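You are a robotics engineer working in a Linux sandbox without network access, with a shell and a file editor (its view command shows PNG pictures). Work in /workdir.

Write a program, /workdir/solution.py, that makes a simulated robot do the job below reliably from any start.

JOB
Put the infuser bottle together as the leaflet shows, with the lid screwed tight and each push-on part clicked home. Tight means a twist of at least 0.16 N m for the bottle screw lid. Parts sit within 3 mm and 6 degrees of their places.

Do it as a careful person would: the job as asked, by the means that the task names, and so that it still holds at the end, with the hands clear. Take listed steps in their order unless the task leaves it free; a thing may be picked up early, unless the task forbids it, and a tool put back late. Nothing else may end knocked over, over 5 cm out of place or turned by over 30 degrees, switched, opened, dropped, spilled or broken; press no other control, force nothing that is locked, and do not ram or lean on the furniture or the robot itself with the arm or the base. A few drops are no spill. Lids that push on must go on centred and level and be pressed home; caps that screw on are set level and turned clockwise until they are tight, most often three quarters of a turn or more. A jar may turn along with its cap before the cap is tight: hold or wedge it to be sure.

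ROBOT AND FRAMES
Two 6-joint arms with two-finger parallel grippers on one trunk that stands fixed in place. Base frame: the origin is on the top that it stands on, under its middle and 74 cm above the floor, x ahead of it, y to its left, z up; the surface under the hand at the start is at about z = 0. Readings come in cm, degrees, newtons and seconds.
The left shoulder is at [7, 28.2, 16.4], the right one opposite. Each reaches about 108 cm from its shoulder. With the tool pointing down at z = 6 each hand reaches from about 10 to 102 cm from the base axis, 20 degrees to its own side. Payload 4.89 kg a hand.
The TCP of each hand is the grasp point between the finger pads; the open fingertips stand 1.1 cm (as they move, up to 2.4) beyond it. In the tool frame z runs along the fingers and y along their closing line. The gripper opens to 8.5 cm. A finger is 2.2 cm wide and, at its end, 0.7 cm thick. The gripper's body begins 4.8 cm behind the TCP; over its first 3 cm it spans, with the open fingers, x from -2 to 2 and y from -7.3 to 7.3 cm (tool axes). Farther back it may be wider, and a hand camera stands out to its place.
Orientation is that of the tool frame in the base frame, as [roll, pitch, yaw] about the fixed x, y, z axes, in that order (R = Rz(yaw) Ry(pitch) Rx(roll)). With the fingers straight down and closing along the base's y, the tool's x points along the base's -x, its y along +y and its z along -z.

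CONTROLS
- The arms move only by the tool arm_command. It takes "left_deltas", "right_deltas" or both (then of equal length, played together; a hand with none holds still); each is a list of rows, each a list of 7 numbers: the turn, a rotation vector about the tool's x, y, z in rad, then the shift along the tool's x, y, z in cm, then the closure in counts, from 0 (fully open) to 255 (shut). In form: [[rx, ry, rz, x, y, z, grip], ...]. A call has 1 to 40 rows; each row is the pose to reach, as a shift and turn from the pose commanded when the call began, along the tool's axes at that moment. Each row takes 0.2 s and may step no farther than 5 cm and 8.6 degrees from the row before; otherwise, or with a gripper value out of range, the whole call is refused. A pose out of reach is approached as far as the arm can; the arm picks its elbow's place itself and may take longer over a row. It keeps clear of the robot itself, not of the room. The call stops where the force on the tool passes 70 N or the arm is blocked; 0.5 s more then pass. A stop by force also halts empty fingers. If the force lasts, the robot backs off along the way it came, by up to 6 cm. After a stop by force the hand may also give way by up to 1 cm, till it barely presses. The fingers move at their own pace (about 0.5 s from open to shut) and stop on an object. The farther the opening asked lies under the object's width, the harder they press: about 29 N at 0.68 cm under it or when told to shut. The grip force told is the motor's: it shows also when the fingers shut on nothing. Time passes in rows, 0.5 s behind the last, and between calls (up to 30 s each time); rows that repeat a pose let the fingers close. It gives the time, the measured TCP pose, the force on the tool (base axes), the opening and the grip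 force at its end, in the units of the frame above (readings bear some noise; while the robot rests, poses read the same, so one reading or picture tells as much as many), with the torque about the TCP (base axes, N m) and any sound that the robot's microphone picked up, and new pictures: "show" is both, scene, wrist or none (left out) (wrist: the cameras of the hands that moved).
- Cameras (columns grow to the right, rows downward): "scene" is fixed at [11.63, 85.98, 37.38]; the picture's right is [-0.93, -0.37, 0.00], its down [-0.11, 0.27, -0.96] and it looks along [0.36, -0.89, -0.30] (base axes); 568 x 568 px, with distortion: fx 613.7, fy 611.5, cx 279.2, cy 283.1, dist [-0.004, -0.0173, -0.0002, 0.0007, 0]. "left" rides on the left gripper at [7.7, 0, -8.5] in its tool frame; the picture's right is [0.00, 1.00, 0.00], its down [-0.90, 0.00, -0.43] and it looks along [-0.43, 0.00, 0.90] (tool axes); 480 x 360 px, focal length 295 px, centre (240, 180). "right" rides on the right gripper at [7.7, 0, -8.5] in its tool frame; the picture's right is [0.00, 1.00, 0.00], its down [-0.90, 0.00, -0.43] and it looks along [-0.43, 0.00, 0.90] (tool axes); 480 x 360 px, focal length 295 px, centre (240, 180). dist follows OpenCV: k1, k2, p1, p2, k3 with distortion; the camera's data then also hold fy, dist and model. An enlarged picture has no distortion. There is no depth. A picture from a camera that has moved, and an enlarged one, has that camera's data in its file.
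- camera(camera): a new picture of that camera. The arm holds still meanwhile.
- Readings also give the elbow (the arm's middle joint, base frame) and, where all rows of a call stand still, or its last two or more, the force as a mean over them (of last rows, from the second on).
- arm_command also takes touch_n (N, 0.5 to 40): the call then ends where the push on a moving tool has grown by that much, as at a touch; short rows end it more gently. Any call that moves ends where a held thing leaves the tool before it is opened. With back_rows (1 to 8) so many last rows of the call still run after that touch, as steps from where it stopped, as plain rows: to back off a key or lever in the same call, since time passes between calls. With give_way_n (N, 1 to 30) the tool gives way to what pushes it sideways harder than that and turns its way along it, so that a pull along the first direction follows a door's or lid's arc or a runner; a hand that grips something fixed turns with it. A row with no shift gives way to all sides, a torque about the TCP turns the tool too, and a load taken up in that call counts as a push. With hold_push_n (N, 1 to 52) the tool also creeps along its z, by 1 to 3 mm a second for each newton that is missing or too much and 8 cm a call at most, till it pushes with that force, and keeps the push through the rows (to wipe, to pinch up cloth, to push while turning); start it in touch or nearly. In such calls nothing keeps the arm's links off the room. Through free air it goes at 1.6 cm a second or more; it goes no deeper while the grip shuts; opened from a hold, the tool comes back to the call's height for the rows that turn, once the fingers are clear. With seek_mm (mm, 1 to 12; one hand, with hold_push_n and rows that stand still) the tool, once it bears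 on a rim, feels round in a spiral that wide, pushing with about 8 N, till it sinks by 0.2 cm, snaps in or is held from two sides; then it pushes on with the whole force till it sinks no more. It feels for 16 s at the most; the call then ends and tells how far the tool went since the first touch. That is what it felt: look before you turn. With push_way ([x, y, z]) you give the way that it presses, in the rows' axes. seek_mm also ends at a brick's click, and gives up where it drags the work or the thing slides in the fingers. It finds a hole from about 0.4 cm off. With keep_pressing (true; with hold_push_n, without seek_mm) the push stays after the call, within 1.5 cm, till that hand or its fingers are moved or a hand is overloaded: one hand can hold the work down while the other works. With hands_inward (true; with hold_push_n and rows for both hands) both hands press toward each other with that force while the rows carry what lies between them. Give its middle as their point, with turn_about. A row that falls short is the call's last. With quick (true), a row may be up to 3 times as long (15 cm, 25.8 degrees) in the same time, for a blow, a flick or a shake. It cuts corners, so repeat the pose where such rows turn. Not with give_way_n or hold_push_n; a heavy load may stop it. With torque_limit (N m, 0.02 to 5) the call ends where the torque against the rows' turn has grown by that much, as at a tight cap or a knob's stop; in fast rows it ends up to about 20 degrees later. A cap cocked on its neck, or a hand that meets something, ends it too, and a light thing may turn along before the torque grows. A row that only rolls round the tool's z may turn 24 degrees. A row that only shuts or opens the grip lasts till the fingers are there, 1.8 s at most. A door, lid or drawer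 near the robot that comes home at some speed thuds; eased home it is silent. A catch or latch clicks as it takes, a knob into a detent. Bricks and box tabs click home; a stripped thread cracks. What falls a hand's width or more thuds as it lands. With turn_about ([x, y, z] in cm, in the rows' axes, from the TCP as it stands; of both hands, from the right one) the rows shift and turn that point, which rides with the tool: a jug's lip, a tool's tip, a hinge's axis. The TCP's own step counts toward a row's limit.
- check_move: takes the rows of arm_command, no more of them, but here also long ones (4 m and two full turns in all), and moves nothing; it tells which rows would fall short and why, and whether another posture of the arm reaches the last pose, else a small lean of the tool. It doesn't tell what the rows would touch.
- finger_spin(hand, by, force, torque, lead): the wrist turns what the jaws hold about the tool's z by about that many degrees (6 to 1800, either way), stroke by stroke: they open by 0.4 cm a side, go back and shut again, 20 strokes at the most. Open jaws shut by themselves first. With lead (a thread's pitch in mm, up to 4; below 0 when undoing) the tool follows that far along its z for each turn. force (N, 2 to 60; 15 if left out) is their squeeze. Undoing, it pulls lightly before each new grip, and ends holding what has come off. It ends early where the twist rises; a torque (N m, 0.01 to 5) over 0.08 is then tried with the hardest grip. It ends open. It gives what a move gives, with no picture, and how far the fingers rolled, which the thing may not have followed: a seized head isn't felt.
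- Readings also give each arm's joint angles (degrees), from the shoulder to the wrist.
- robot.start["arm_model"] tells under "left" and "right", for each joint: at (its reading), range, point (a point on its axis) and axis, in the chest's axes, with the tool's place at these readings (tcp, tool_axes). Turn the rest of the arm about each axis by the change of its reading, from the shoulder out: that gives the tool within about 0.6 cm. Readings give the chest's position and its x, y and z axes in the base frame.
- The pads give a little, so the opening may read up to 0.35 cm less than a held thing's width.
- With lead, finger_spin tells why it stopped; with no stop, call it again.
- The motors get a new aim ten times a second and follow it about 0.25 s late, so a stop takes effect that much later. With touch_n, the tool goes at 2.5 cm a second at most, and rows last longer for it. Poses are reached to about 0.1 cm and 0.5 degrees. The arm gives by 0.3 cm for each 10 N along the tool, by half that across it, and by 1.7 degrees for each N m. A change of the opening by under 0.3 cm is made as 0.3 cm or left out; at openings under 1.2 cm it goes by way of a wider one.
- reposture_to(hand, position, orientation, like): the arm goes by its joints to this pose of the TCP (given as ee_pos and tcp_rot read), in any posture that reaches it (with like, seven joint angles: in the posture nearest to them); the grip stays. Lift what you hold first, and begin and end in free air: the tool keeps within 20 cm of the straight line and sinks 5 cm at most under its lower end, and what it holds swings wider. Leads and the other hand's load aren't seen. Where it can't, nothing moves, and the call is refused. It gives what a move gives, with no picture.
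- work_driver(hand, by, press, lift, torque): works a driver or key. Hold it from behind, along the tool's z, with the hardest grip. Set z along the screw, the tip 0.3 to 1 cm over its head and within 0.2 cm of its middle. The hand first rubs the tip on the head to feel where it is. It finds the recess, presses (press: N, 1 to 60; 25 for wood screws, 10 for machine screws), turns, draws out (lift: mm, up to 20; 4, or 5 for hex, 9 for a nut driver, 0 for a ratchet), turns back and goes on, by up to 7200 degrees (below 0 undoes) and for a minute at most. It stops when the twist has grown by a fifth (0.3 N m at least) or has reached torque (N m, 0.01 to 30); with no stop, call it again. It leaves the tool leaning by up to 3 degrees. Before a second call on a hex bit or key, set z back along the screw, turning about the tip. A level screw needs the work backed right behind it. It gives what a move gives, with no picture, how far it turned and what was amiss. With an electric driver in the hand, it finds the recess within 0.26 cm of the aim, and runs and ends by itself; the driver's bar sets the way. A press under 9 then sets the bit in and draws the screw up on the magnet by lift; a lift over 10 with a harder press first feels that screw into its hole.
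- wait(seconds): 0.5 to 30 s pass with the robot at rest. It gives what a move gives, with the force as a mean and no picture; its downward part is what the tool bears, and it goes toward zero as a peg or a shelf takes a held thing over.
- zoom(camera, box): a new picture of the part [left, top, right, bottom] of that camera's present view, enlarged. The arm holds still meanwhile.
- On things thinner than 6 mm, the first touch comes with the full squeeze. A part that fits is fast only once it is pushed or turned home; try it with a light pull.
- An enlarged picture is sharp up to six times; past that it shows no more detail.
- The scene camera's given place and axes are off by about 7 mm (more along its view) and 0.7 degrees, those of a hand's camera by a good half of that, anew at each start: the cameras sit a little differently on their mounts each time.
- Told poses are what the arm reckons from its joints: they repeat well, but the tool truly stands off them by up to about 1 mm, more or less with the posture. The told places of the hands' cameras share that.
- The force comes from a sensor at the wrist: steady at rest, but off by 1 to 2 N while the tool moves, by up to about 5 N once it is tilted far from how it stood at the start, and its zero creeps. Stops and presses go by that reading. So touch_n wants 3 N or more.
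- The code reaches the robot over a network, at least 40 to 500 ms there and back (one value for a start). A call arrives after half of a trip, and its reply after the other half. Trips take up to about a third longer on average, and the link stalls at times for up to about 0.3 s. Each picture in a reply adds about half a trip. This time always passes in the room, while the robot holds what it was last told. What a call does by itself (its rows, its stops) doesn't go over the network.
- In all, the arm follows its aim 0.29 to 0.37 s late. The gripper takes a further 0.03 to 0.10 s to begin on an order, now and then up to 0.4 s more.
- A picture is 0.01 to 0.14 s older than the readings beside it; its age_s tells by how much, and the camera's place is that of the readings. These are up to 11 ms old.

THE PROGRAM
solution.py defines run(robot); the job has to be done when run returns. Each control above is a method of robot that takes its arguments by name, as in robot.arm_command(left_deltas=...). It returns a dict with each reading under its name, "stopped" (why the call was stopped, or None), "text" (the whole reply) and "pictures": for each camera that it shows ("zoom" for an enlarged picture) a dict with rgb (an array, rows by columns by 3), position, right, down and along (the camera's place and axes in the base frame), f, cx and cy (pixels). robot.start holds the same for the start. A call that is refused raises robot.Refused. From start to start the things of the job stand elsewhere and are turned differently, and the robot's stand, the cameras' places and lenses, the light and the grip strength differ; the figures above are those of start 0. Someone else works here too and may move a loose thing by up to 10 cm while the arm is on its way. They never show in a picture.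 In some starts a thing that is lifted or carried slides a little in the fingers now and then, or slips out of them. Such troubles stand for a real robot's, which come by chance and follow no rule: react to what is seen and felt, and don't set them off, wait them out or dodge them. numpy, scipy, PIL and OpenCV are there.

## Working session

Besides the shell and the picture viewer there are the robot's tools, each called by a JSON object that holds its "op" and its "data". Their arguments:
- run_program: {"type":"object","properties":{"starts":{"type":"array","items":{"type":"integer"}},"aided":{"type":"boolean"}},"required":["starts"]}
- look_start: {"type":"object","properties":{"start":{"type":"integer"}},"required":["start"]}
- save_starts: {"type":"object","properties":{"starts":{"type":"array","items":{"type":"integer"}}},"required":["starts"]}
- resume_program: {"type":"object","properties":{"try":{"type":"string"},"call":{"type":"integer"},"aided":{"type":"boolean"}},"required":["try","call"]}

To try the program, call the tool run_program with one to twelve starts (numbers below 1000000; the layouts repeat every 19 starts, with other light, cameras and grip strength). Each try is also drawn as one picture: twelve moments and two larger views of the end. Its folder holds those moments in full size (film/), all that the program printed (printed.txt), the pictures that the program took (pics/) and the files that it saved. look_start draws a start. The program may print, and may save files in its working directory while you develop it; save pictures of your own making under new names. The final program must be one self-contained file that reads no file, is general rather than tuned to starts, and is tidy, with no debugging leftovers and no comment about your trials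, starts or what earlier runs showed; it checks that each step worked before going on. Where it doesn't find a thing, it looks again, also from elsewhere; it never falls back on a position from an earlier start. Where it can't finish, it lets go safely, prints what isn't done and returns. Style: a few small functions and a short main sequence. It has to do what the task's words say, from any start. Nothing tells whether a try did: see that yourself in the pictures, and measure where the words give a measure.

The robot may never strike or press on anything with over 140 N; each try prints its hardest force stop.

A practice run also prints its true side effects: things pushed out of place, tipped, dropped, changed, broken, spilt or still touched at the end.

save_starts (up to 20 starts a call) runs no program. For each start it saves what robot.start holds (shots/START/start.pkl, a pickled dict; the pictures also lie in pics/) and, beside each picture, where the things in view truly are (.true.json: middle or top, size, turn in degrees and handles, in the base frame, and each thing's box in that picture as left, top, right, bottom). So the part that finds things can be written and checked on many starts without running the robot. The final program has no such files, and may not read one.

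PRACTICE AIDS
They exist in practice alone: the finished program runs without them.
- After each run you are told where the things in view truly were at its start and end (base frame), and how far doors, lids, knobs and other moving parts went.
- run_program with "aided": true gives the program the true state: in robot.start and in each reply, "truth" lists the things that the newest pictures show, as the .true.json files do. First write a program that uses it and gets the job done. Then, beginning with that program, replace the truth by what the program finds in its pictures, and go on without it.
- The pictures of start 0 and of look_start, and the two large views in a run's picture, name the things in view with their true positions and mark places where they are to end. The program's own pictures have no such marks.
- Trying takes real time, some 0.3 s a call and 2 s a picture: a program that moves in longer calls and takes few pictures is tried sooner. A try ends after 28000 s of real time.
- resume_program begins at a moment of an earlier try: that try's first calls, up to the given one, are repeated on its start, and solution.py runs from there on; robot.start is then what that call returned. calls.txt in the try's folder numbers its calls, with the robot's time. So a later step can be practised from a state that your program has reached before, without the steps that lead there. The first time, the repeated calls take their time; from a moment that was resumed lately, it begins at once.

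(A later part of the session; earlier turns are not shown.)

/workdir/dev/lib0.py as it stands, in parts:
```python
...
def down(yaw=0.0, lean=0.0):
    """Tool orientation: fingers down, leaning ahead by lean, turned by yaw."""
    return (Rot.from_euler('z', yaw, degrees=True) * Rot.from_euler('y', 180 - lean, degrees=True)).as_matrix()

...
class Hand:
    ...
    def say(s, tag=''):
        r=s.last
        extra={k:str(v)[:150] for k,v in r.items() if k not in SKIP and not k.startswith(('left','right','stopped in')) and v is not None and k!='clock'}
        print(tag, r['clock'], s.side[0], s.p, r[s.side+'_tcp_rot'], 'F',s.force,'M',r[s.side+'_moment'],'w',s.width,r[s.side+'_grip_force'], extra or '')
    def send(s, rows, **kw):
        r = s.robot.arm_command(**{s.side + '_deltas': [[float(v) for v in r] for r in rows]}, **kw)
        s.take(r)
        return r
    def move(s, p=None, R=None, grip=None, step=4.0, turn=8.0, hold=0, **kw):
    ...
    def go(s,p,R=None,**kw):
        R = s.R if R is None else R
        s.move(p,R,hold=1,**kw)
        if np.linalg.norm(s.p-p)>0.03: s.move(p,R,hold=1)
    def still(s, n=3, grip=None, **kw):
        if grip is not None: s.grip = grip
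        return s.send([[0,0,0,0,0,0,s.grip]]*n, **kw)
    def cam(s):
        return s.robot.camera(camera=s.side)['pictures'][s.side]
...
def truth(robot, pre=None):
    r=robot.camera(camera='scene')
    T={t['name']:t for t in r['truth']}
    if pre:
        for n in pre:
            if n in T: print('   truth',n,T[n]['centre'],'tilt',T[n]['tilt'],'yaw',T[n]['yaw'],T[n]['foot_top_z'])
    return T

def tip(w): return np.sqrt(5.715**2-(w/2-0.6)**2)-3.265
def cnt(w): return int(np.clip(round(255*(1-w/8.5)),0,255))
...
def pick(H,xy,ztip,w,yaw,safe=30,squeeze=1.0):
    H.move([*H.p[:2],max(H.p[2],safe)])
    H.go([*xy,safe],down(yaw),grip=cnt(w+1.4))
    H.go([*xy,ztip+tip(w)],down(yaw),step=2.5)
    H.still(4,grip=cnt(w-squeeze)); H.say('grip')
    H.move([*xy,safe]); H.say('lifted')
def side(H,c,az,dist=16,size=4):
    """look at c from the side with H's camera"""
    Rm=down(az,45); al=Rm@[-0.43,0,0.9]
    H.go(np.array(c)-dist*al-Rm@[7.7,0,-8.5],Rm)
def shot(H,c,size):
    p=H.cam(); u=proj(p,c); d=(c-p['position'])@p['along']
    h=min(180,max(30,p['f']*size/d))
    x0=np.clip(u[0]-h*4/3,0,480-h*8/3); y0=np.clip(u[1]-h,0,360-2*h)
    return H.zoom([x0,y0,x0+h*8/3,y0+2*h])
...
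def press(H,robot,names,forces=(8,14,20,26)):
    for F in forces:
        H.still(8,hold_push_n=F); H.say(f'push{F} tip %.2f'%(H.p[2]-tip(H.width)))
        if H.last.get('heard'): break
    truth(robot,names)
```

View /workdir/start0/pics/000_scene.png

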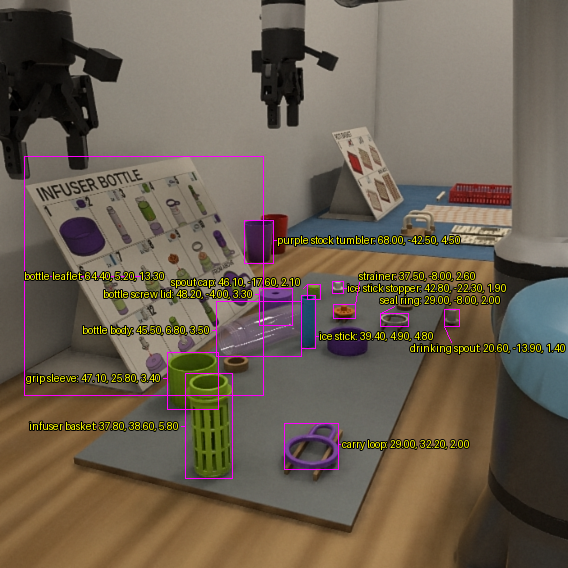

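```bash
cd /workdir && cat dev/mont.py && python dev/mont.py tmp/a.png 4 0.75 tmp/obl_*.png && python dev/mont.py tmp/b.png 4 0.75 tmp/side_*.png && python dev/mont.py tmp/c.png 4 0.75 tmp/top_*.png; cat solution.py | tail -50
```

```text
import sys,cv2,numpy as np
# usage: mont.py out cols scale [flip] files...
out,cols,sc=sys.argv[1],int(sys.argv[2]),float(sys.argv[3])
fs=sys.argv[4:]
flip=False
if fs[0]=='flip': flip=True; fs=fs[1:]
ims=[]
for f in fs:
    im=cv2.imread(f)
    if flip: im=im[::-1,::-1].copy()
    im=cv2.resize(im,None,fx=sc,fy=sc,interpolation=cv2.INTER_CUBIC if sc>1 else cv2.INTER_AREA)
    cv2.putText(im,f.split('/')[-1][:-4],(4,14),0,0.45,(0,0,255),1)
    ims.append(im)
H=max(i.shape[0] for i in ims);W=max(i.shape[1] for i in ims)
ims=[np.pad(i,((0,H-i.shape[0]),(0,W-i.shape[1]),(0,0))) for i in ims]
while len(ims)%cols: ims.append(ims[0]*0)
cv2.imwrite(out,np.vstack([np.hstack(ims[k:k+cols]) for k in range(0,len(ims),cols)]))
    H.move([*H.p[:2],max(H.p[2],safe)])
    H.go([*xy,safe],down(yaw),grip=cnt(w+1.4))
    H.go([*xy,ztip+tip(w)],down(yaw),step=2.5)
    H.still(4,grip=cnt(w-squeeze)); H.say('grip')
    H.move([*xy,safe]); H.say('lifted')
def side(H,c,az,dist=16,size=4):
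    """look at c from the side with H's camera"""
    Rm=down(az,45); al=Rm@[-0.43,0,0.9]
    H.go(np.array(c)-dist*al-Rm@[7.7,0,-8.5],Rm)
def shot(H,c,size):
    p=H.cam(); u=proj(p,c); d=(c-p['position'])@p['along']
    h=min(180,max(30,p['f']*size/d))
    x0=np.clip(u[0]-h*4/3,0,480-h*8/3); y0=np.clip(u[1]-h,0,360-2*h)
    return H.zoom([x0,y0,x0+h*8/3,y0+2*h])
def top(H,c,yaw,size=3,h=14):
    Rm=down(yaw,-8); H.go(np.array(c)+[0,0,h]-Rm@[7.7,0,-8.5],Rm); return shot(H,np.array(c),size)
def press(H,robot,names,forces=(8,14,20,26)):
    for F in forces:
        H.still(8,hold_push_n=F); H.say(f'push{F} tip %.2f'%(H.p[2]-tip(H.width)))
        if H.last.get('heard'): break
    truth(robot,names)
def run(robot):
    L, R = Hand(robot,'left'), Hand(robot,'right')
    B=np.array([28.88,-6.22]); C=np.array([*B,17.5])
    side(L,[*B,15],-90,22); L.still(2,grip=0)
    pick(R,np.array([24,-18])+(down(0)@[0,1.9,0])[:2],1.93,0.6,0,safe=26); T=truth(robot,['seal ring'])
    out=R.p[2]-tip(.6)-(T['seal ring']['centre'][2]-0.25); print('stick-out',out)
    out=0.22
    err=np.array([0.0,0.1,0])
    far=-(down(90)@[0,1,0])
    def ring(shift,z,tilt,**kw):
        """z: height of the ring's underside at the gripped wall"""
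        Rm=down(90)@Rot.from_euler('x',-tilt,degrees=True).as_matrix()
        c=np.array([*B,z])+err+far*(shift-1.9)
        R.move(c-Rm@[0,0,tip(.6)+out],Rm,**kw); R.say(f'{shift} {z} {tilt}'); shot(L,C,2.5)
    R.go([*(B-1.9*far[:2]),26],down(90))
    ring(-0.4,19.0,-9,step=1,turn=3,hold=1)
    ring(-0.4,17.3,-9,step=0.1,turn=3,touch_n=3)
    z=(R.p+R.R@[0,0,tip(.6)+out])[2]+0.02; print('z',z)
    ring(0.15,z,-9,step=0.08,turn=3,hold=1)
    ring(0.15,z+0.04,1,step=0.1,turn=1,hold=1)
    truth(robot,['seal ring','infuser basket'])
    R.still(3,grip=cnt(1.0)); R.say('open'); shot(L,C,2.5);truth(robot,['seal ring'])
    R.move(R.p+[0,0,2]); shot(L,C,2.5);T=truth(robot,['seal ring','infuser basket'])
    if T['seal ring']['tilt']>10: return
    B=np.array(T['infuser basket']['centre'][:2])
    R.go([*B,22],down(90),grip=cnt(3.9))
    R.move([*B,18.5],step=0.15,touch_n=3); R.say('touch tip %.2f'%(R.p[2]-tip(R.width))); shot(L,C,2.5)
    press(R,robot,['seal ring'],(8,14,20,26))
    R.move([*B,26]); shot(L,C,2.5)
```

View /workdir/tmp/a.png

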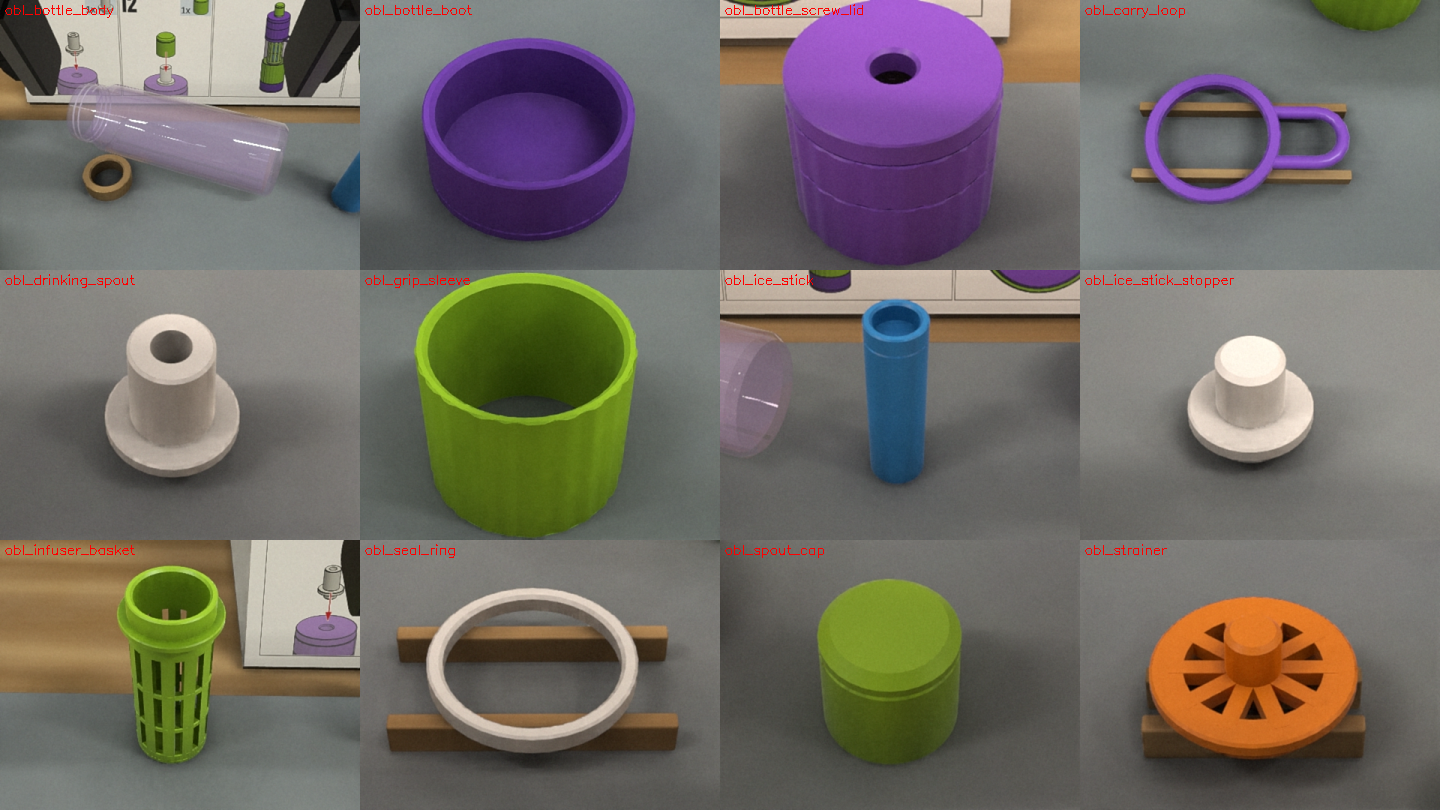

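View /workdir/tmp/b.png

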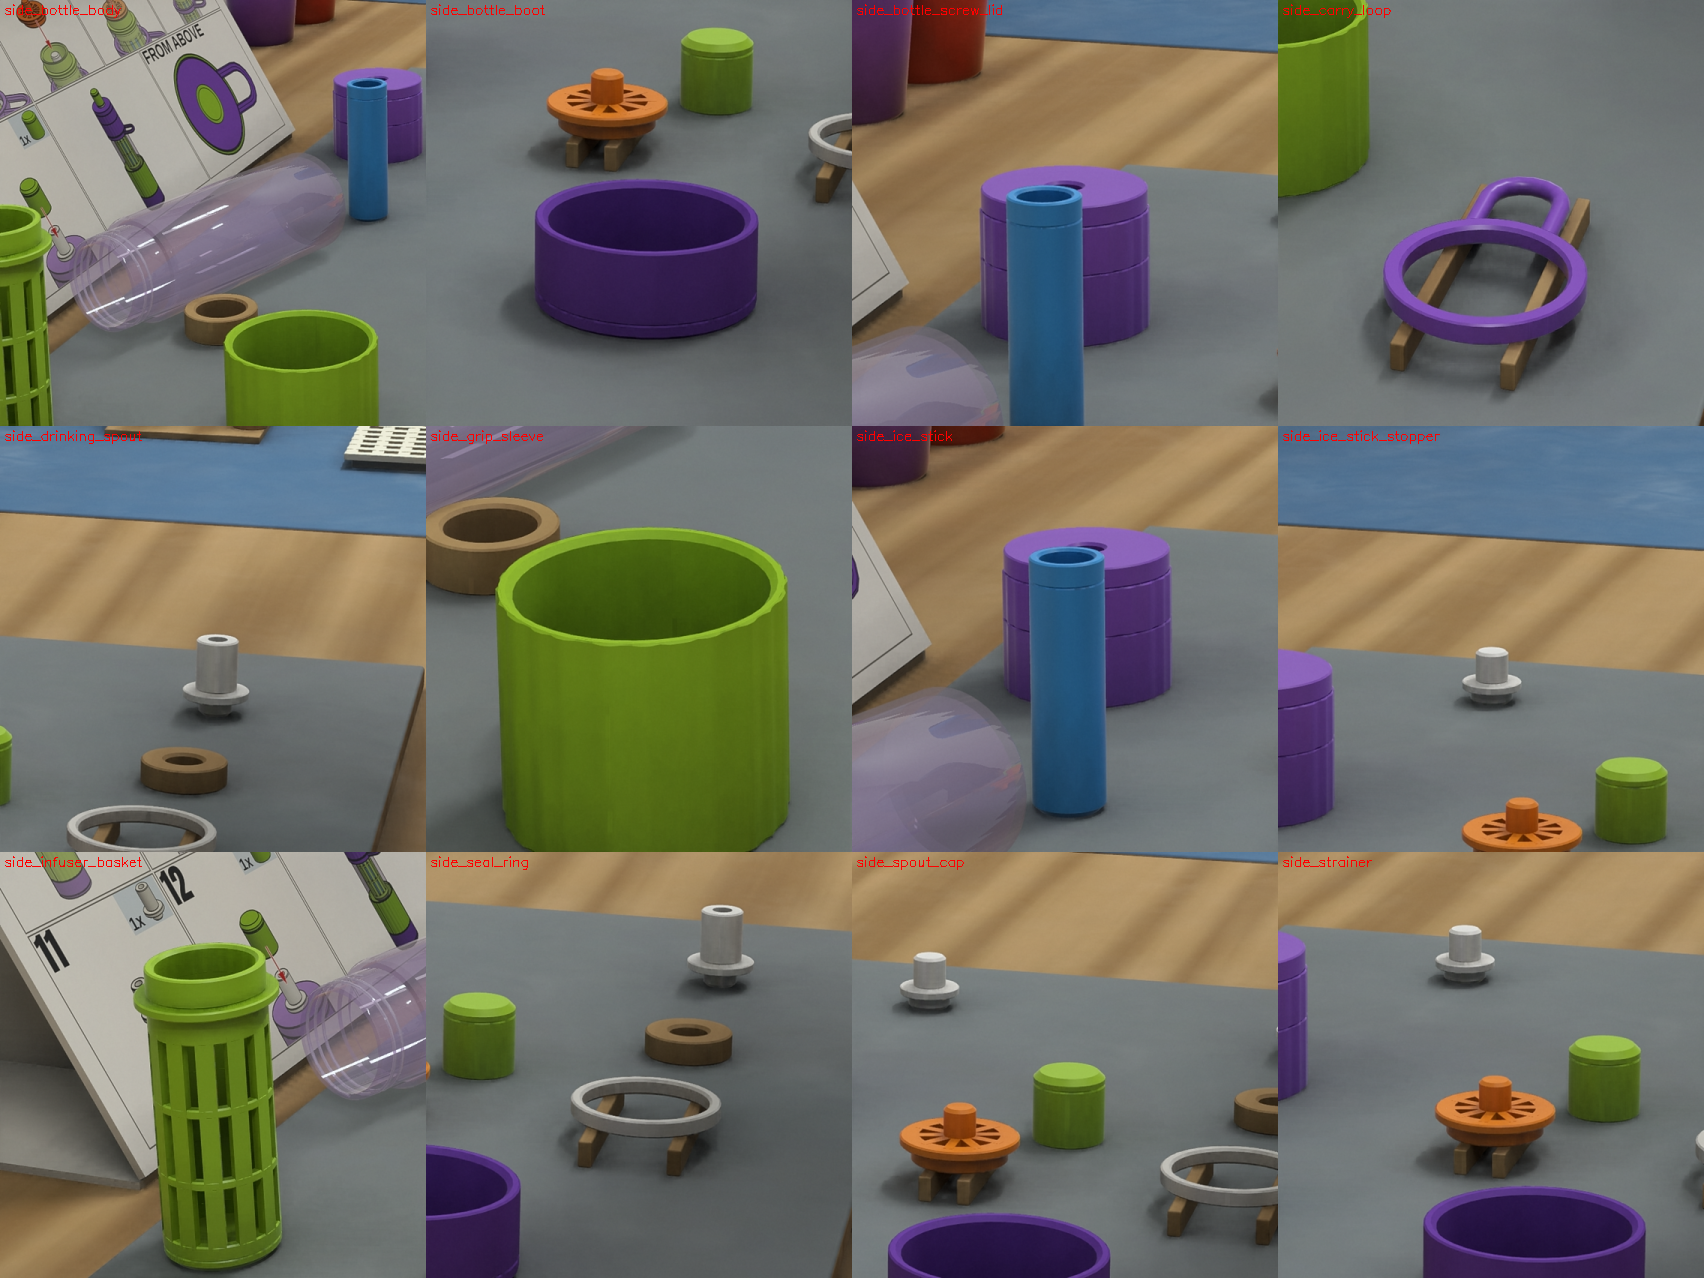

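View /workdir/tmp/c.png

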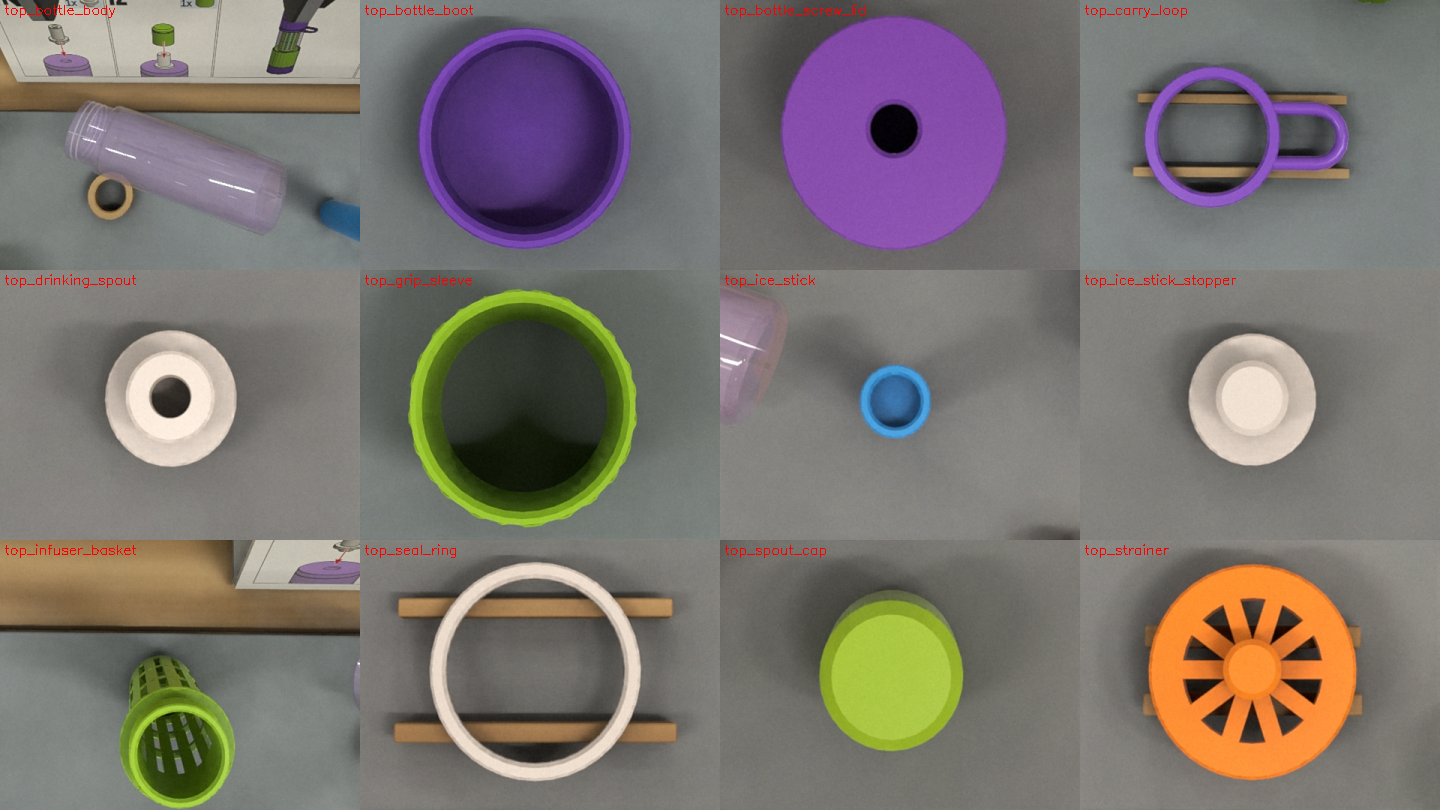

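```bash
cd /workdir && ls runs/002_start1 runs/002_start1/pics runs/003_start0 runs/003_start0/pics | head -80; cat shots/10/pics/000_scene.true.json | head -60
```

```text
runs/002_start1:
pics

runs/002_start1/pics:
000_left.json
000_left.png
000_right.json
000_right.png
000_scene.json
000_scene.png

runs/003_start0:
calls.txt
film
film.png
pics
printed.txt
solution.py

runs/003_start0/pics:
000_left.json
000_left.png
000_right.json
000_right.png
000_scene.json
000_scene.png
005_left.json
005_left.png
006_zoom.json
006_zoom.png
007_zoom.json
007_zoom.png
008_zoom.json
008_zoom.png
009_zoom.json
009_zoom.png
010_zoom.json
010_zoom.png
012_left.json
012_left.png
013_zoom.json
013_zoom.png
015_zoom.json
015_zoom.png
016_zoom.json
016_zoom.png
017_zoom.json
017_zoom.png
018_zoom.json
018_zoom.png
{"time_s": 0.0, "things": [{"name": "grip sleeve", "centre": [32.0, 10.9, 3.4], "size": [6.0, 6.0, 5.0], "yaw": -156.0, "tilt": 0, "foot_top_z": [0.9, 5.9], "box": [194, 318, 229, 355]}, {"name": "carry loop", "centre": [24.0, 22.2, 2.0], "size": [8.6, 5.6, 0.8], "yaw": -90.0, "tilt": 0, "foot_top_z": [1.6, 2.4], "box": [127, 368, 174, 399]}, {"name": "infuser basket", "centre": [31.8, 26.9, 5.8], "size": [4.4, 4.4, 9.7], "yaw": -99.0, "tilt": 0, "foot_top_z": [0.9, 10.6], "box": [103, 320, 139, 354]}, {"name": "ice stick", "centre": [44.7, -0.6, 4.8], "size": [2.2, 2.2, 7.7], "yaw": 112.0, "tilt": 0, "foot_top_z": [0.9, 8.6], "box": [264, 255, 277, 281]}, {"name": "seal ring", "centre": [24.0, -18.0, 2.0], "size": [4.4, 4.4, 0.5], "yaw": -90.0, "tilt": 0, "foot_top_z": [1.7, 2.2], "box": [357, 362, 382, 386]}, {"name": "bottle body", "centre": [41.0, 15.0, 8.4], "size": [5.2, 5.2, 15.0], "yaw": -90.0, "tilt": 0, "foot_top_z": [0.9, 15.9], "box": [166, 256, 205, 309]}, {"name": "ice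 stick stopper", "centre": [38.6, -33.2, 1.9], "size": [2.2, 2.2, 2.0], "yaw": -101.0, "tilt": 0, "foot_top_z": [0.9, 2.9], "box": [435, 291, 447, 302]}, {"name": "strainer", "centre": [32.5, -18.0, 2.6], "size": [3.7, 3.7, 1.7], "yaw": -90.0, "tilt": 0, "foot_top_z": [1.7, 3.4], "box": [356, 319, 376, 339]}, {"name": "bottle screw lid", "centre": [38.4, -1.1, 3.3], "size": [5.6, 5.6, 4.7], "yaw": 70.0, "tilt": 0, "foot_top_z": [0.9, 5.6], "box": [259, 284, 290, 319]}, {"name": "drinking spout", "centre": [18.8, -21.6, 2.3], "size": [2.3, 2.3, 2.7], "yaw": 60.0, "tilt": 0, "foot_top_z": [0.9, 3.6], "box": [386, 395, 399, 409]}, {"name": "spout cap", "centre": [31.5, -26.7, 2.1], "size": [2.3, 2.3, 2.3], "yaw": 47.0, "tilt": 0, "foot_top_z": [0.9, 3.2], "box": [405, 326, 420, 341]}, {"name": "bottle leaflet", "centre": [59.8, -6.0, 13.3], "size": [42.0, 19.3, 26.5], "yaw": -90.0, "tilt": 0, "foot_top_z": [0.0, 26.5], "box": [175, 101, 421, 254]}, {"name": "purple stock tumbler", "centre": [63.0, -52.5, 4.5], "size": [6.8, 6.8, 9.0], "yaw": 90.0, "tilt": 0, "foot_top_z": [0.0, 9.0], "box": [501, 149, 549, 197]}, {"name": "red stock tumbler", "centre": [62.5, -61.0, 4.5], "size": [6.8, 6.8, 9.0], "yaw": 90.0, "tilt": 0, "foot_top_z": [0.0, 9.0], "box": [542, 149, 572, 197]}, {"name": "bottle work board", "centre": [32.5, -6.0, 1.1], "size": [76.0, 30.0, 2.1], "yaw": -90.0, "tilt": 0, "foot_top_z": [0.0, 2.1], "box": [97, 254, 507, 423]}, {"name": "yellow stock tumbler", "centre": [63.5, 40.5, 4.5], "size": [6.8, 6.8, 9.0], "yaw": 90.0, "tilt": 0, "foot_top_z": [0.0, 9.0], "box": [39, 165, 85, 213]}]}
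```

```bash
cd /workdir && python dev/mont.py tmp/a.png 4 1.0 flip runs/003_start0/pics/00[6-9]_zoom.png runs/003_start0/pics/01[03-8]_zoom.png
```

```text
(no output)
```

View /workdir/tmp/a.png

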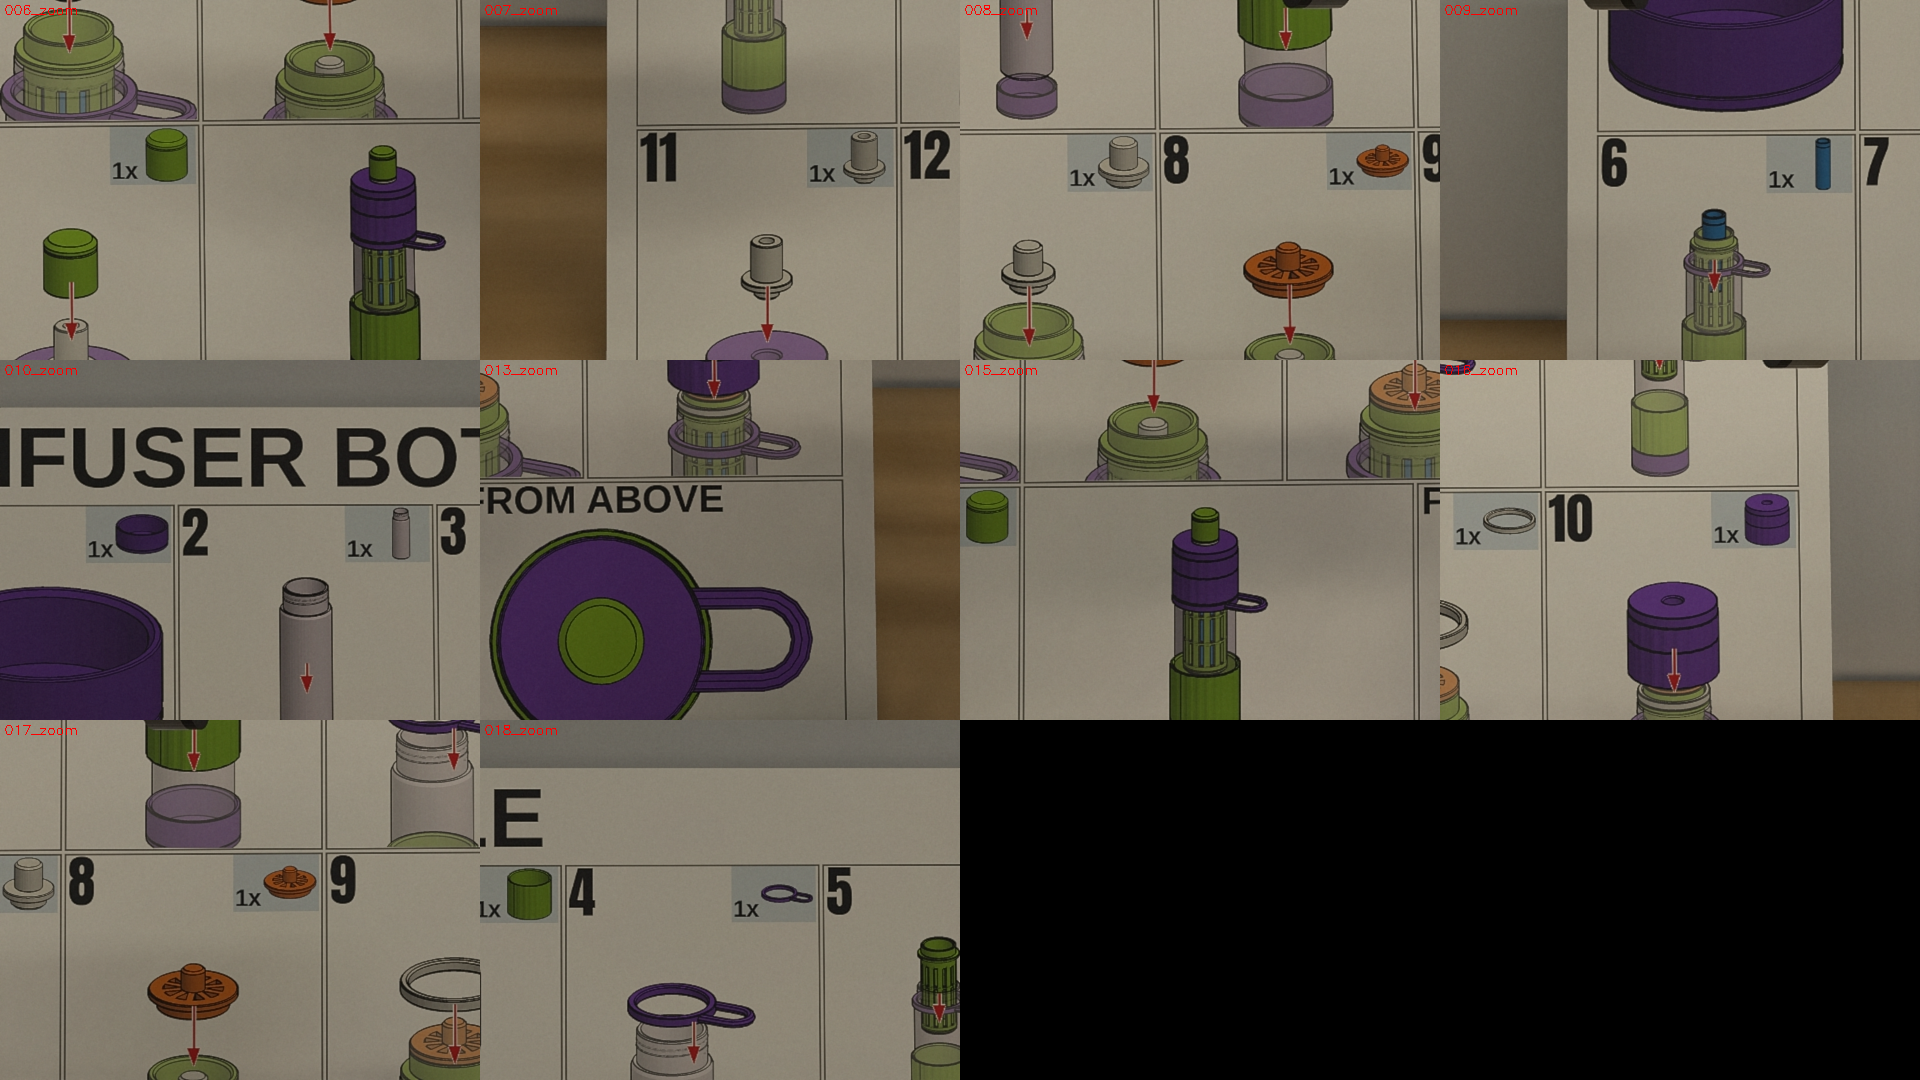

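```bash
cd /workdir && cat dev/lib0.py > solution.py && cat >> solution.py <<'EOF'
def run(robot):
    L, R = Hand(robot,'left'), Hand(robot,'right')
    B=np.array([28.88,-6.22]); C=np.array([*B,17.5])
    side(L,[*B,15],-90,22); L.still(2,grip=0)
    xy=np.array([24,-18.])
    R.move([*R.p[:2],26]); R.go([*xy,26],down(0),grip=cnt(1.25))
    R.go([*xy,1.85+tip(1.7)],step=2.5); R.say('in'); shot(R,np.array([*xy,2]),2.6)
    R.still(4,grip=cnt(1.95)); R.say('open'); shot(R,np.array([*xy,2]),2.6)
    R.move([*xy,6.5],step=1); R.say('lift'); shot(R,R.p-[0,0,2.3],2.6); T=truth(robot,['seal ring'])
    if T['seal ring']['centre'][2]<3:
        R.still(3,grip=cnt(1.25))
        xy=np.array(T['seal ring']['centre'][:2])
        R.go([*xy,1.8+tip(1.7)],step=2.5)
        R.still(4,grip=cnt(2.4)); R.say('open'); shot(R,np.array([*xy,2]),2.6)
        R.move([*xy,6.5],step=1); R.say('lift'); shot(R,R.p-[0,0,2.3],2.6); T=truth(robot,['seal ring'])
        if T['seal ring']['centre'][2]<3: return
    R.move([*xy,26]); R.go([*B,26]); R.go([*B,21.3]); shot(L,C,2.5); truth(robot,['seal ring','strainer'])
    R.move([*B,19.9],step=0.1,touch_n=3); R.say('touch tip %.2f'%(R.p[2]-tip(R.width))); shot(L,C,2.5)
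    R.still(3,grip=cnt(1.3)); R.say('rel'); shot(L,C,2.5); truth(robot,['seal ring','strainer'])
    R.move([*B,24]); shot(L,C,2.5); truth(robot,['seal ring','strainer'])
EOF
```

```text
(no output)
```

{"op": "resume_program", "data": {"try": "runs/012_start10", "call": 221, "aided": true}}

```text
start 10: the program ran to its end; ended at 326 s after 36 calls; force stops 0; side effects: none; picture: runs/018_start10/film.png
truly, at the start (base frame, cm): grip sleeve middle [32.0, 10.9, 3.4], turned -156.0 degrees; carry loop middle [24.0, 22.2, 2.0], turned -90.0 degrees; infuser basket middle [31.8, 26.9, 5.8], turned -99.0 degrees; ice stick middle [44.7, -0.6, 4.8], turned 112.0 degrees; seal ring middle [24.0, -18.0, 2.0], turned -90.0 degrees; bottle body middle [41.0, 15.0, 8.4], turned -90.0 degrees; ice stick stopper middle [38.6, -33.2, 1.9], turned -101.0 degrees; strainer middle [32.5, -18.0, 2.6], turned -90.0 degrees; bottle screw lid middle [38.4, -1.1, 3.3], turned 70.0 degrees; drinking spout middle [18.8, -21.6, 2.3], turned 60.0 degrees; spout cap middle [31.5, -26.7, 2.1], turned 47.0 degrees; bottle leaflet middle [59.8, -6.0, 13.3], turned -90.0 degrees; purple stock tumbler middle [63.0, -52.5, 4.5], turned 90.0 degrees; red stock tumbler middle [62.5, -61.0, 4.5], turned 90.0 degrees; bottle work board middle [32.5, -6.0, 1.1], turned -90.0 degrees; yellow stock tumbler middle [63.5, 40.5, 4.5], turned 90.0 degrees
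truly, at the end (base frame, cm): grip sleeve middle [28.9, -6.2, 5.8], turned -162.0 degrees; carry loop middle [29.0, -7.7, 14.4], turned -89.0 degrees; infuser basket middle [28.9, -6.2, 12.7], turned -99.0 degrees; ice stick middle [28.9, -6.2, 12.1], turned 70.0 degrees; seal ring middle [28.9, -6.2, 16.9], turned -90.0 degrees; bottle body middle [28.9, -6.2, 8.8], turned -90.0 degrees; ice stick stopper middle [38.7, -33.3, 1.9], turned -101.0 degrees; strainer middle [28.9, -6.2, 17.9], turned -90.0 degrees; bottle screw lid middle [38.4, -1.1, 3.3], turned 70.0 degrees; drinking spout middle [18.8, -21.6, 2.3], turned 60.0 degrees; spout cap middle [31.5, -26.7, 2.1], turned 47.0 degrees; bottle boot middle [28.9, -6.2, 2.1], turned -90.0 degrees; bottle work board middle [32.5, -6.0, 1.1], turned -90.0 degrees; bottle leaflet middle [59.8, -6.0, 13.3], turned -90.0 degrees
in 307.4 r [ 23.94 -18.05   4.28] [179.7, 0.2, 179.9] F [-0.8  0.1  0.1] M [-0.01, -0.12, 0.0] w 1.2 0.1 
open 309.4 r [ 24.04 -17.94   4.27] [179.7, 0.2, 179.9] F [-0.8 -0.2 -0.2] M [0.04, -0.13, 0.01] w 1.95 0.0 
lift 310.9 r [ 23.95 -18.04   6.54] [179.7, 0.2, 179.9] F [-0.8 -0.2 -0.2] M [0.03, -0.11, -0.01] w 1.95 0.0 
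   truth seal ring [24.0, -18.0, 4.2] tilt 1 yaw -90.0 [4.0, 4.5]
   truth seal ring [28.8, -6.2, 19.0] tilt 1 yaw -90.0 [18.7, 19.3]
   truth strainer [28.9, -6.2, 17.9] tilt 0 yaw -90.0 [17.0, 18.7]
touch tip 17.81 322.0 r [28.95 -6.19 20.25] [180.0, 0.0, 179.9] F [-0.5  0.   0.8] M [0.01, -0.07, 0.02] w 1.95 0.1 {'stopped': "stopped in row 14 (right hand): the force on the tool changed by as much as was asked; the commanded pose now lies on the row's line, as far along as "}
rel 323.8 r [28.96 -6.2  20.27] [180.0, 0.1, 179.9] F [-0.3  0.   1.8] M [0.02, -0.04, 0.01] w 1.23 0.1 
   truth seal ring [28.9, -6.2, 16.9] tilt 0 yaw -90.0 [16.6, 17.1]
   truth strainer [28.9, -6.2, 17.9] tilt 0 yaw -90.0 [17.0, 18.7]
   truth seal ring [28.9, -6.2, 16.9] tilt 0 yaw -90.0 [16.6, 17.1]
   truth strainer [28.9, -6.2, 17.9] tilt 0 yaw -90.0 [17.0, 18.7]
```

```bash
cd /workdir && ls runs/018_start10/pics | grep zoom.png; python dev/mont.py tmp/a.png 4 0.8 flip $(ls runs/018_start10/pics/*zoom.png); cat runs/018_start10/calls.txt | tail -5
```

```text
263_zoom.png
273_zoom.png
276_zoom.png
279_zoom.png
287_zoom.png
291_zoom.png
294_zoom.png
298_zoom.png
253 324.1 s camera
254 325.1 s arm_command
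255 325.2 s camera
256 325.3 s zoom
257 325.4 s camera
```

View /workdir/tmp/a.png

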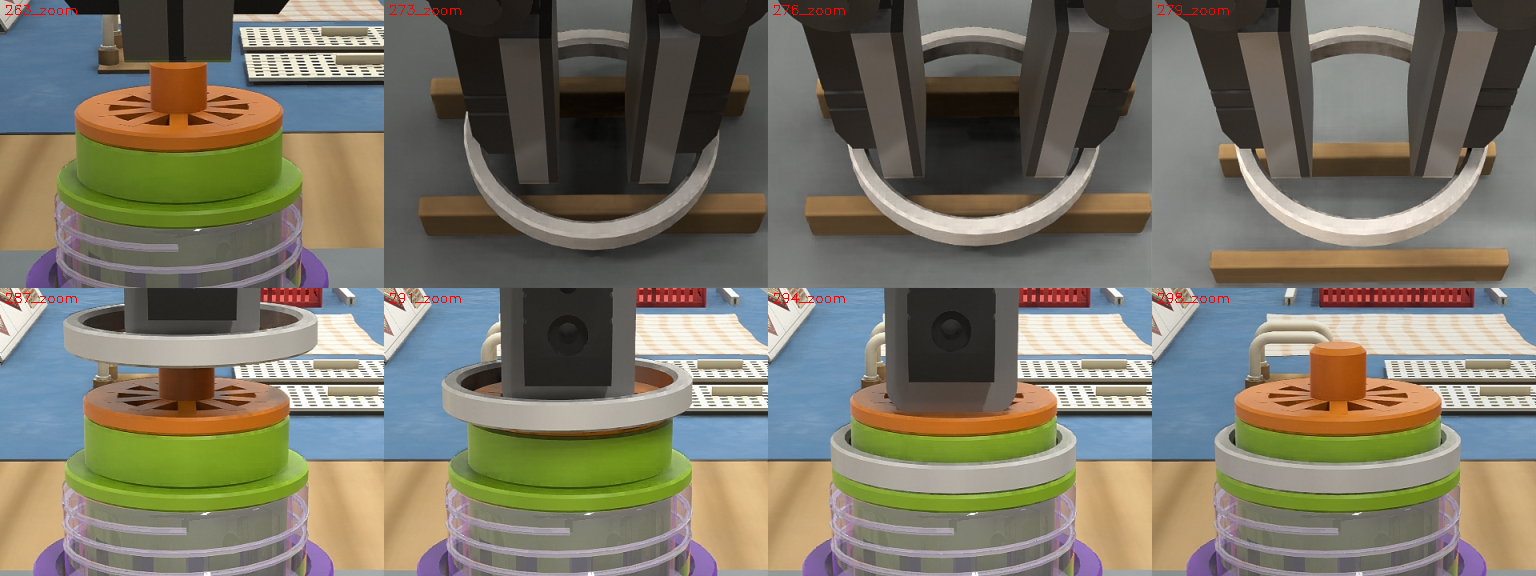

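```bash
cd /workdir && python - <<'EOF'
import pickle
s=pickle.load(open('shots/10/start.pkl','rb'))
for j in s['arm_model']['left']['joints'] if 'joints' in s['arm_model']['left'] else s['arm_model']['left']: print(j)
print({k:v for k,v in s['arm_model']['left'].items() if k!='joints'})
EOF
cat dev/lib0.py > solution.py && cat >> solution.py <<'EOF'
def run(robot):
    L, R = Hand(robot,'left'), Hand(robot,'right')
    B=np.array([28.9,-6.21]); C=np.array([*B,17.5])
    R.go([*B,22],down(0),grip=cnt(3.9))
    R.move([*B,18.5],step=0.15,touch_n=3); R.say('touch tip %.2f'%(R.p[2]-tip(R.width))); shot(L,C,2.5)
    press(R,robot,['seal ring'],(8,16,26))
    R.move([*B,28]); shot(L,C,2.5); truth(robot,['seal ring','bottle screw lid'])
    L.move(L.p+[0,10,0])
    pick(R,np.array([38.4,-1.1]),3.2,5.52,-150,safe=28)
    T=truth(robot,['bottle screw lid','infuser basket'])
    B=np.array(T['infuser basket']['centre'][:2])
    Rh=down(-90,80)@Rot.from_euler('z',179,degrees=True).as_matrix()
    G=np.array([*B,11.2])
    L.go(G-Rh[:,2]*14+[0,0,8],down(-90,80)); L.say('a'); print(L.joints)
    L.go(G-Rh[:,2]*14+[0,0,8],Rh); L.say('a'); print(L.joints)
    L.go(G-Rh[:,2]*10,Rh); L.go(G,Rh,step=2); L.say('b'); print(L.joints)
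    L.still(3,grip=cnt(5.6)); L.still(4,grip=cnt(4.2)); L.say('hold'); T=truth(robot,['bottle body','infuser basket'])
    B=np.array(T['infuser basket']['centre'][:2])
    R.go([*B,28],down(0)); R.go([*B,24]); print(R.joints); L.cam()
    R.move([*B,18],step=0.2,touch_n=3); R.say('touch'); L.cam(); truth(robot,['bottle screw lid'])
    R.still(5,hold_push_n=6); R.say('push')
    for k in range(14):
        R.send([[0,0,np.radians(7.5*i),0,0,0,R.grip] for i in range(1,7)],hold_push_n=6,torque_limit=0.15); R.say(f'turn{k}')
        if R.last['stopped']: break
    print(R.last['text']); L.cam()
    truth(robot,['bottle screw lid','bottle body','carry loop'])
EOF
```

```text
at
range
point
axis
slides
tcp
tool_axes
{'at': [20.74, 11.88, 0.0, 82.19, 94.05, 89.99, 20.74], 'range': [[-170.0, 170.0], [-95.0, 112.0], [0.0, 0.0], [2.0, 164.0], [-66.0, 273.0], [-170.0, 170.0], [-175.0, 175.0]], 'point': [[6.0, 42.0, 0.0], [1.11, 29.09, 0.0], [1.11, 29.09, 0.0], [13.93, 38.25, 41.59], [50.5, 24.4, 38.81], [46.0, 12.52, 38.81], [55.35, 8.98, 28.81]], 'axis': [[0.0, 0.0, -1.0], [0.3542, 0.9352, 0.0], [0.0, 0.0, 0.0], [0.3542, 0.9352, 0.0], [-0.3542, -0.9352, 0.0], [0.9352, -0.3542, -0.0004], [0.0004, 0.0, 1.0]], 'slides': [False, False, False, False, False, False, False], 'tcp': [55.34, 8.98, 14.6], 'tool_axes': [[-1.0, 0.0001, 0.0004], [0.0001, 1.0, 0.0], [-0.0004, 0.0, -1.0]]}
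```

{"op": "resume_program", "data": {"try": "runs/018_start10", "call": 257, "aided": true}}

```text
start 10: the program ran to its end; ended at 401 s after 57 calls; force stops 0; side effects: bt flask is still touched; bt loop is still touched; picture: runs/019_start10/film.png
truly, at the start (base frame, cm): grip sleeve middle [32.0, 10.9, 3.4], turned -156.0 degrees; carry loop middle [24.0, 22.2, 2.0], turned -90.0 degrees; infuser basket middle [31.8, 26.9, 5.8], turned -99.0 degrees; ice stick middle [44.7, -0.6, 4.8], turned 112.0 degrees; seal ring middle [24.0, -18.0, 2.0], turned -90.0 degrees; bottle body middle [41.0, 15.0, 8.4], turned -90.0 degrees; ice stick stopper middle [38.6, -33.2, 1.9], turned -101.0 degrees; strainer middle [32.5, -18.0, 2.6], turned -90.0 degrees; bottle screw lid middle [38.4, -1.1, 3.3], turned 70.0 degrees; drinking spout middle [18.8, -21.6, 2.3], turned 60.0 degrees; spout cap middle [31.5, -26.7, 2.1], turned 47.0 degrees; bottle leaflet middle [59.8, -6.0, 13.3], turned -90.0 degrees; purple stock tumbler middle [63.0, -52.5, 4.5], turned 90.0 degrees; red stock tumbler middle [62.5, -61.0, 4.5], turned 90.0 degrees; bottle work board middle [32.5, -6.0, 1.1], turned -90.0 degrees; yellow stock tumbler middle [63.5, 40.5, 4.5], turned 90.0 degrees
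truly, at the end (base frame, cm): grip sleeve middle [28.3, -8.4, 6.0], turned 109.0 degrees; carry loop middle [26.6, -7.7, 14.7], turned -180.0 degrees; infuser basket middle [28.1, -7.9, 12.8], turned 171.0 degrees; ice stick middle [28.1, -7.9, 12.2], turned -19.0 degrees; seal ring middle [28.0, -7.6, 17.0], turned -179.0 degrees; bottle body middle [28.2, -8.1, 9.0], turned -179.0 degrees; ice stick stopper middle [38.7, -33.3, 1.9], turned -101.0 degrees; strainer middle [27.9, -7.5, 18.0], turned -179.0 degrees; bottle screw lid middle [38.4, -1.1, 3.3], turned 70.0 degrees; drinking spout middle [18.8, -21.6, 2.3], turned 60.0 degrees; spout cap middle [31.5, -26.7, 2.1], turned 47.0 degrees; bottle boot middle [28.5, -8.6, 2.3], turned -179.0 degrees; bottle work board middle [32.5, -6.0, 1.1], turned -90.0 degrees; bottle leaflet middle [59.8, -6.0, 13.3], turned -90.0 degrees
 -0.3, 0.03] w 4.65 2.4 
turn1 388.5 r [29.11 -6.21 17.12] [179.2, 0.1, 89.6] F [ 1.7 -0.2  7.6] M [-0.03, -0.35, 0.03] w 4.53 2.8 
turn2 390.8 r [29.12 -6.22 17.32] [179.3, -0.1, 44.9] F [ 1.  -1.4  7.2] M [-0.15, -0.25, 0.04] w 4.53 1.9 
turn3 391.7 r [29.15 -6.26 17.31] [179.4, 0.1, 43.5] F [ 1.1 -1.4  7.5] M [-0.2, -0.24, 0.05] w 4.53 2.5 
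turn4 392.6 r [29.21 -6.39 17.27] [179.5, 0.1, 43.4] F [ 0.7 -1.2  5.8] M [-0.17, -0.21, 0.03] w 4.53 2.2 
turn5 393.5 r [29.21 -6.39 17.26] [179.5, 0.1, 43.4] F [ 0.5 -1.8  6. ] M [-0.11, -0.23, 0.03] w 4.53 2.2 
turn6 394.4 r [29.2  -6.39 17.25] [179.5, 0.1, 43.4] F [ 0.4 -1.5  5.8] M [-0.16, -0.22, 0.02] w 4.53 2.1 
turn7 395.3 r [29.2  -6.39 17.24] [179.5, 0.1, 43.4] F [ 0.6 -1.5  5.6] M [-0.14, -0.2, 0.02] w 4.53 1.9 
turn8 396.2 r [29.2  -6.39 17.23] [179.5, 0.1, 43.4] F [ 0.4 -1.4  5.8] M [-0.15, -0.21, 0.02] w 4.53 1.8 
turn9 397.1 r [29.19 -6.39 17.23] [179.5, 0.1, 43.4] F [ 0.4 -1.6  5.3] M [-0.11, -0.2, 0.02] w 4.53 1.5 
turn10 398.0 r [29.19 -6.39 17.22] [179.6, 0.1, 43.4] F [ 0.1 -1.4  5.1] M [-0.12, -0.23, 0.02] w 4.53 1.9 
turn11 398.9 r [29.22 -6.4  17.23] [179.6, 0.1, 43.4] F [-0.3 -1.8  4.7] M [-0.05, -0.27, 0.02] w 4.53 2.3 
turn12 399.8 r [29.22 -6.4  17.22] [179.6, 0.1, 43.4] F [ 0.  -1.4  4. ] M [-0.1, -0.22, 0.02] w 4.53 1.8 
turn13 400.6 r [29.19 -6.42 17.2 ] [179.6, 0.1, 43.4] F [ 0.3 -1.2  4.4] M [-0.12, -0.19, 0.02] w 4.53 1.7 
clock: 400.6
left_ee_pos: [29.03, 5.48, 20.12]
left_tcp_rot: [100.9, 15.0, 3.5]
left_wrist_force: [1.3, 1.1, 2.3]
left_moment: [0.3, 0.06, -0.16]
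left_width: 4.23
left_grip_force: 0.0
left_joint angles: [-1.7, -13.6, 0.0, 158.7, 139.3, 10.6, -170.7]
left_elbow: [-4.02, 41.01, 57.69]
right_ee_pos: [29.19, -6.42, 17.2]
right_tcp_rot: [179.6, 0.1, 43.4]
right_wrist_force: [0.3, -1.2, 4.4]
right_moment: [-0.12, -0.19, 0.02]
right_width: 4.53
right_grip_force: 1.7
right_joint angles: [38.8, -6.5, 0.0, 122.6, 116.0, 90.4, 175.4]
right_elbow: [1.8, -44.51, 58.6]
right hand out of reach, approached as far as the arm can: row 1 (row 1: joint 6 at its end (1 is at the shoulder); short by 0.0 cm and 8.0 degrees)
right joints allow a turn about the tool's z of: [0.0, -350.0]
chest position: [0.0, 0.01, 16.41]
chest axes: [[1.0, 0.0, 0.0], [0.0, 1.0, 0.0], [0.0, 0.0, 1.0]]
   truth bottle screw lid [38.4, -1.1, 3.3] tilt 0 yaw 70.0 [0.9, 5.6]
   truth bottle body [28.2, -8.1, 9.0] tilt 4 yaw -179.0 [1.3, 16.7]
   truth carry loop [26.6, -7.7, 14.7] tilt 3 yaw -180.0 [14.1, 15.3]
```

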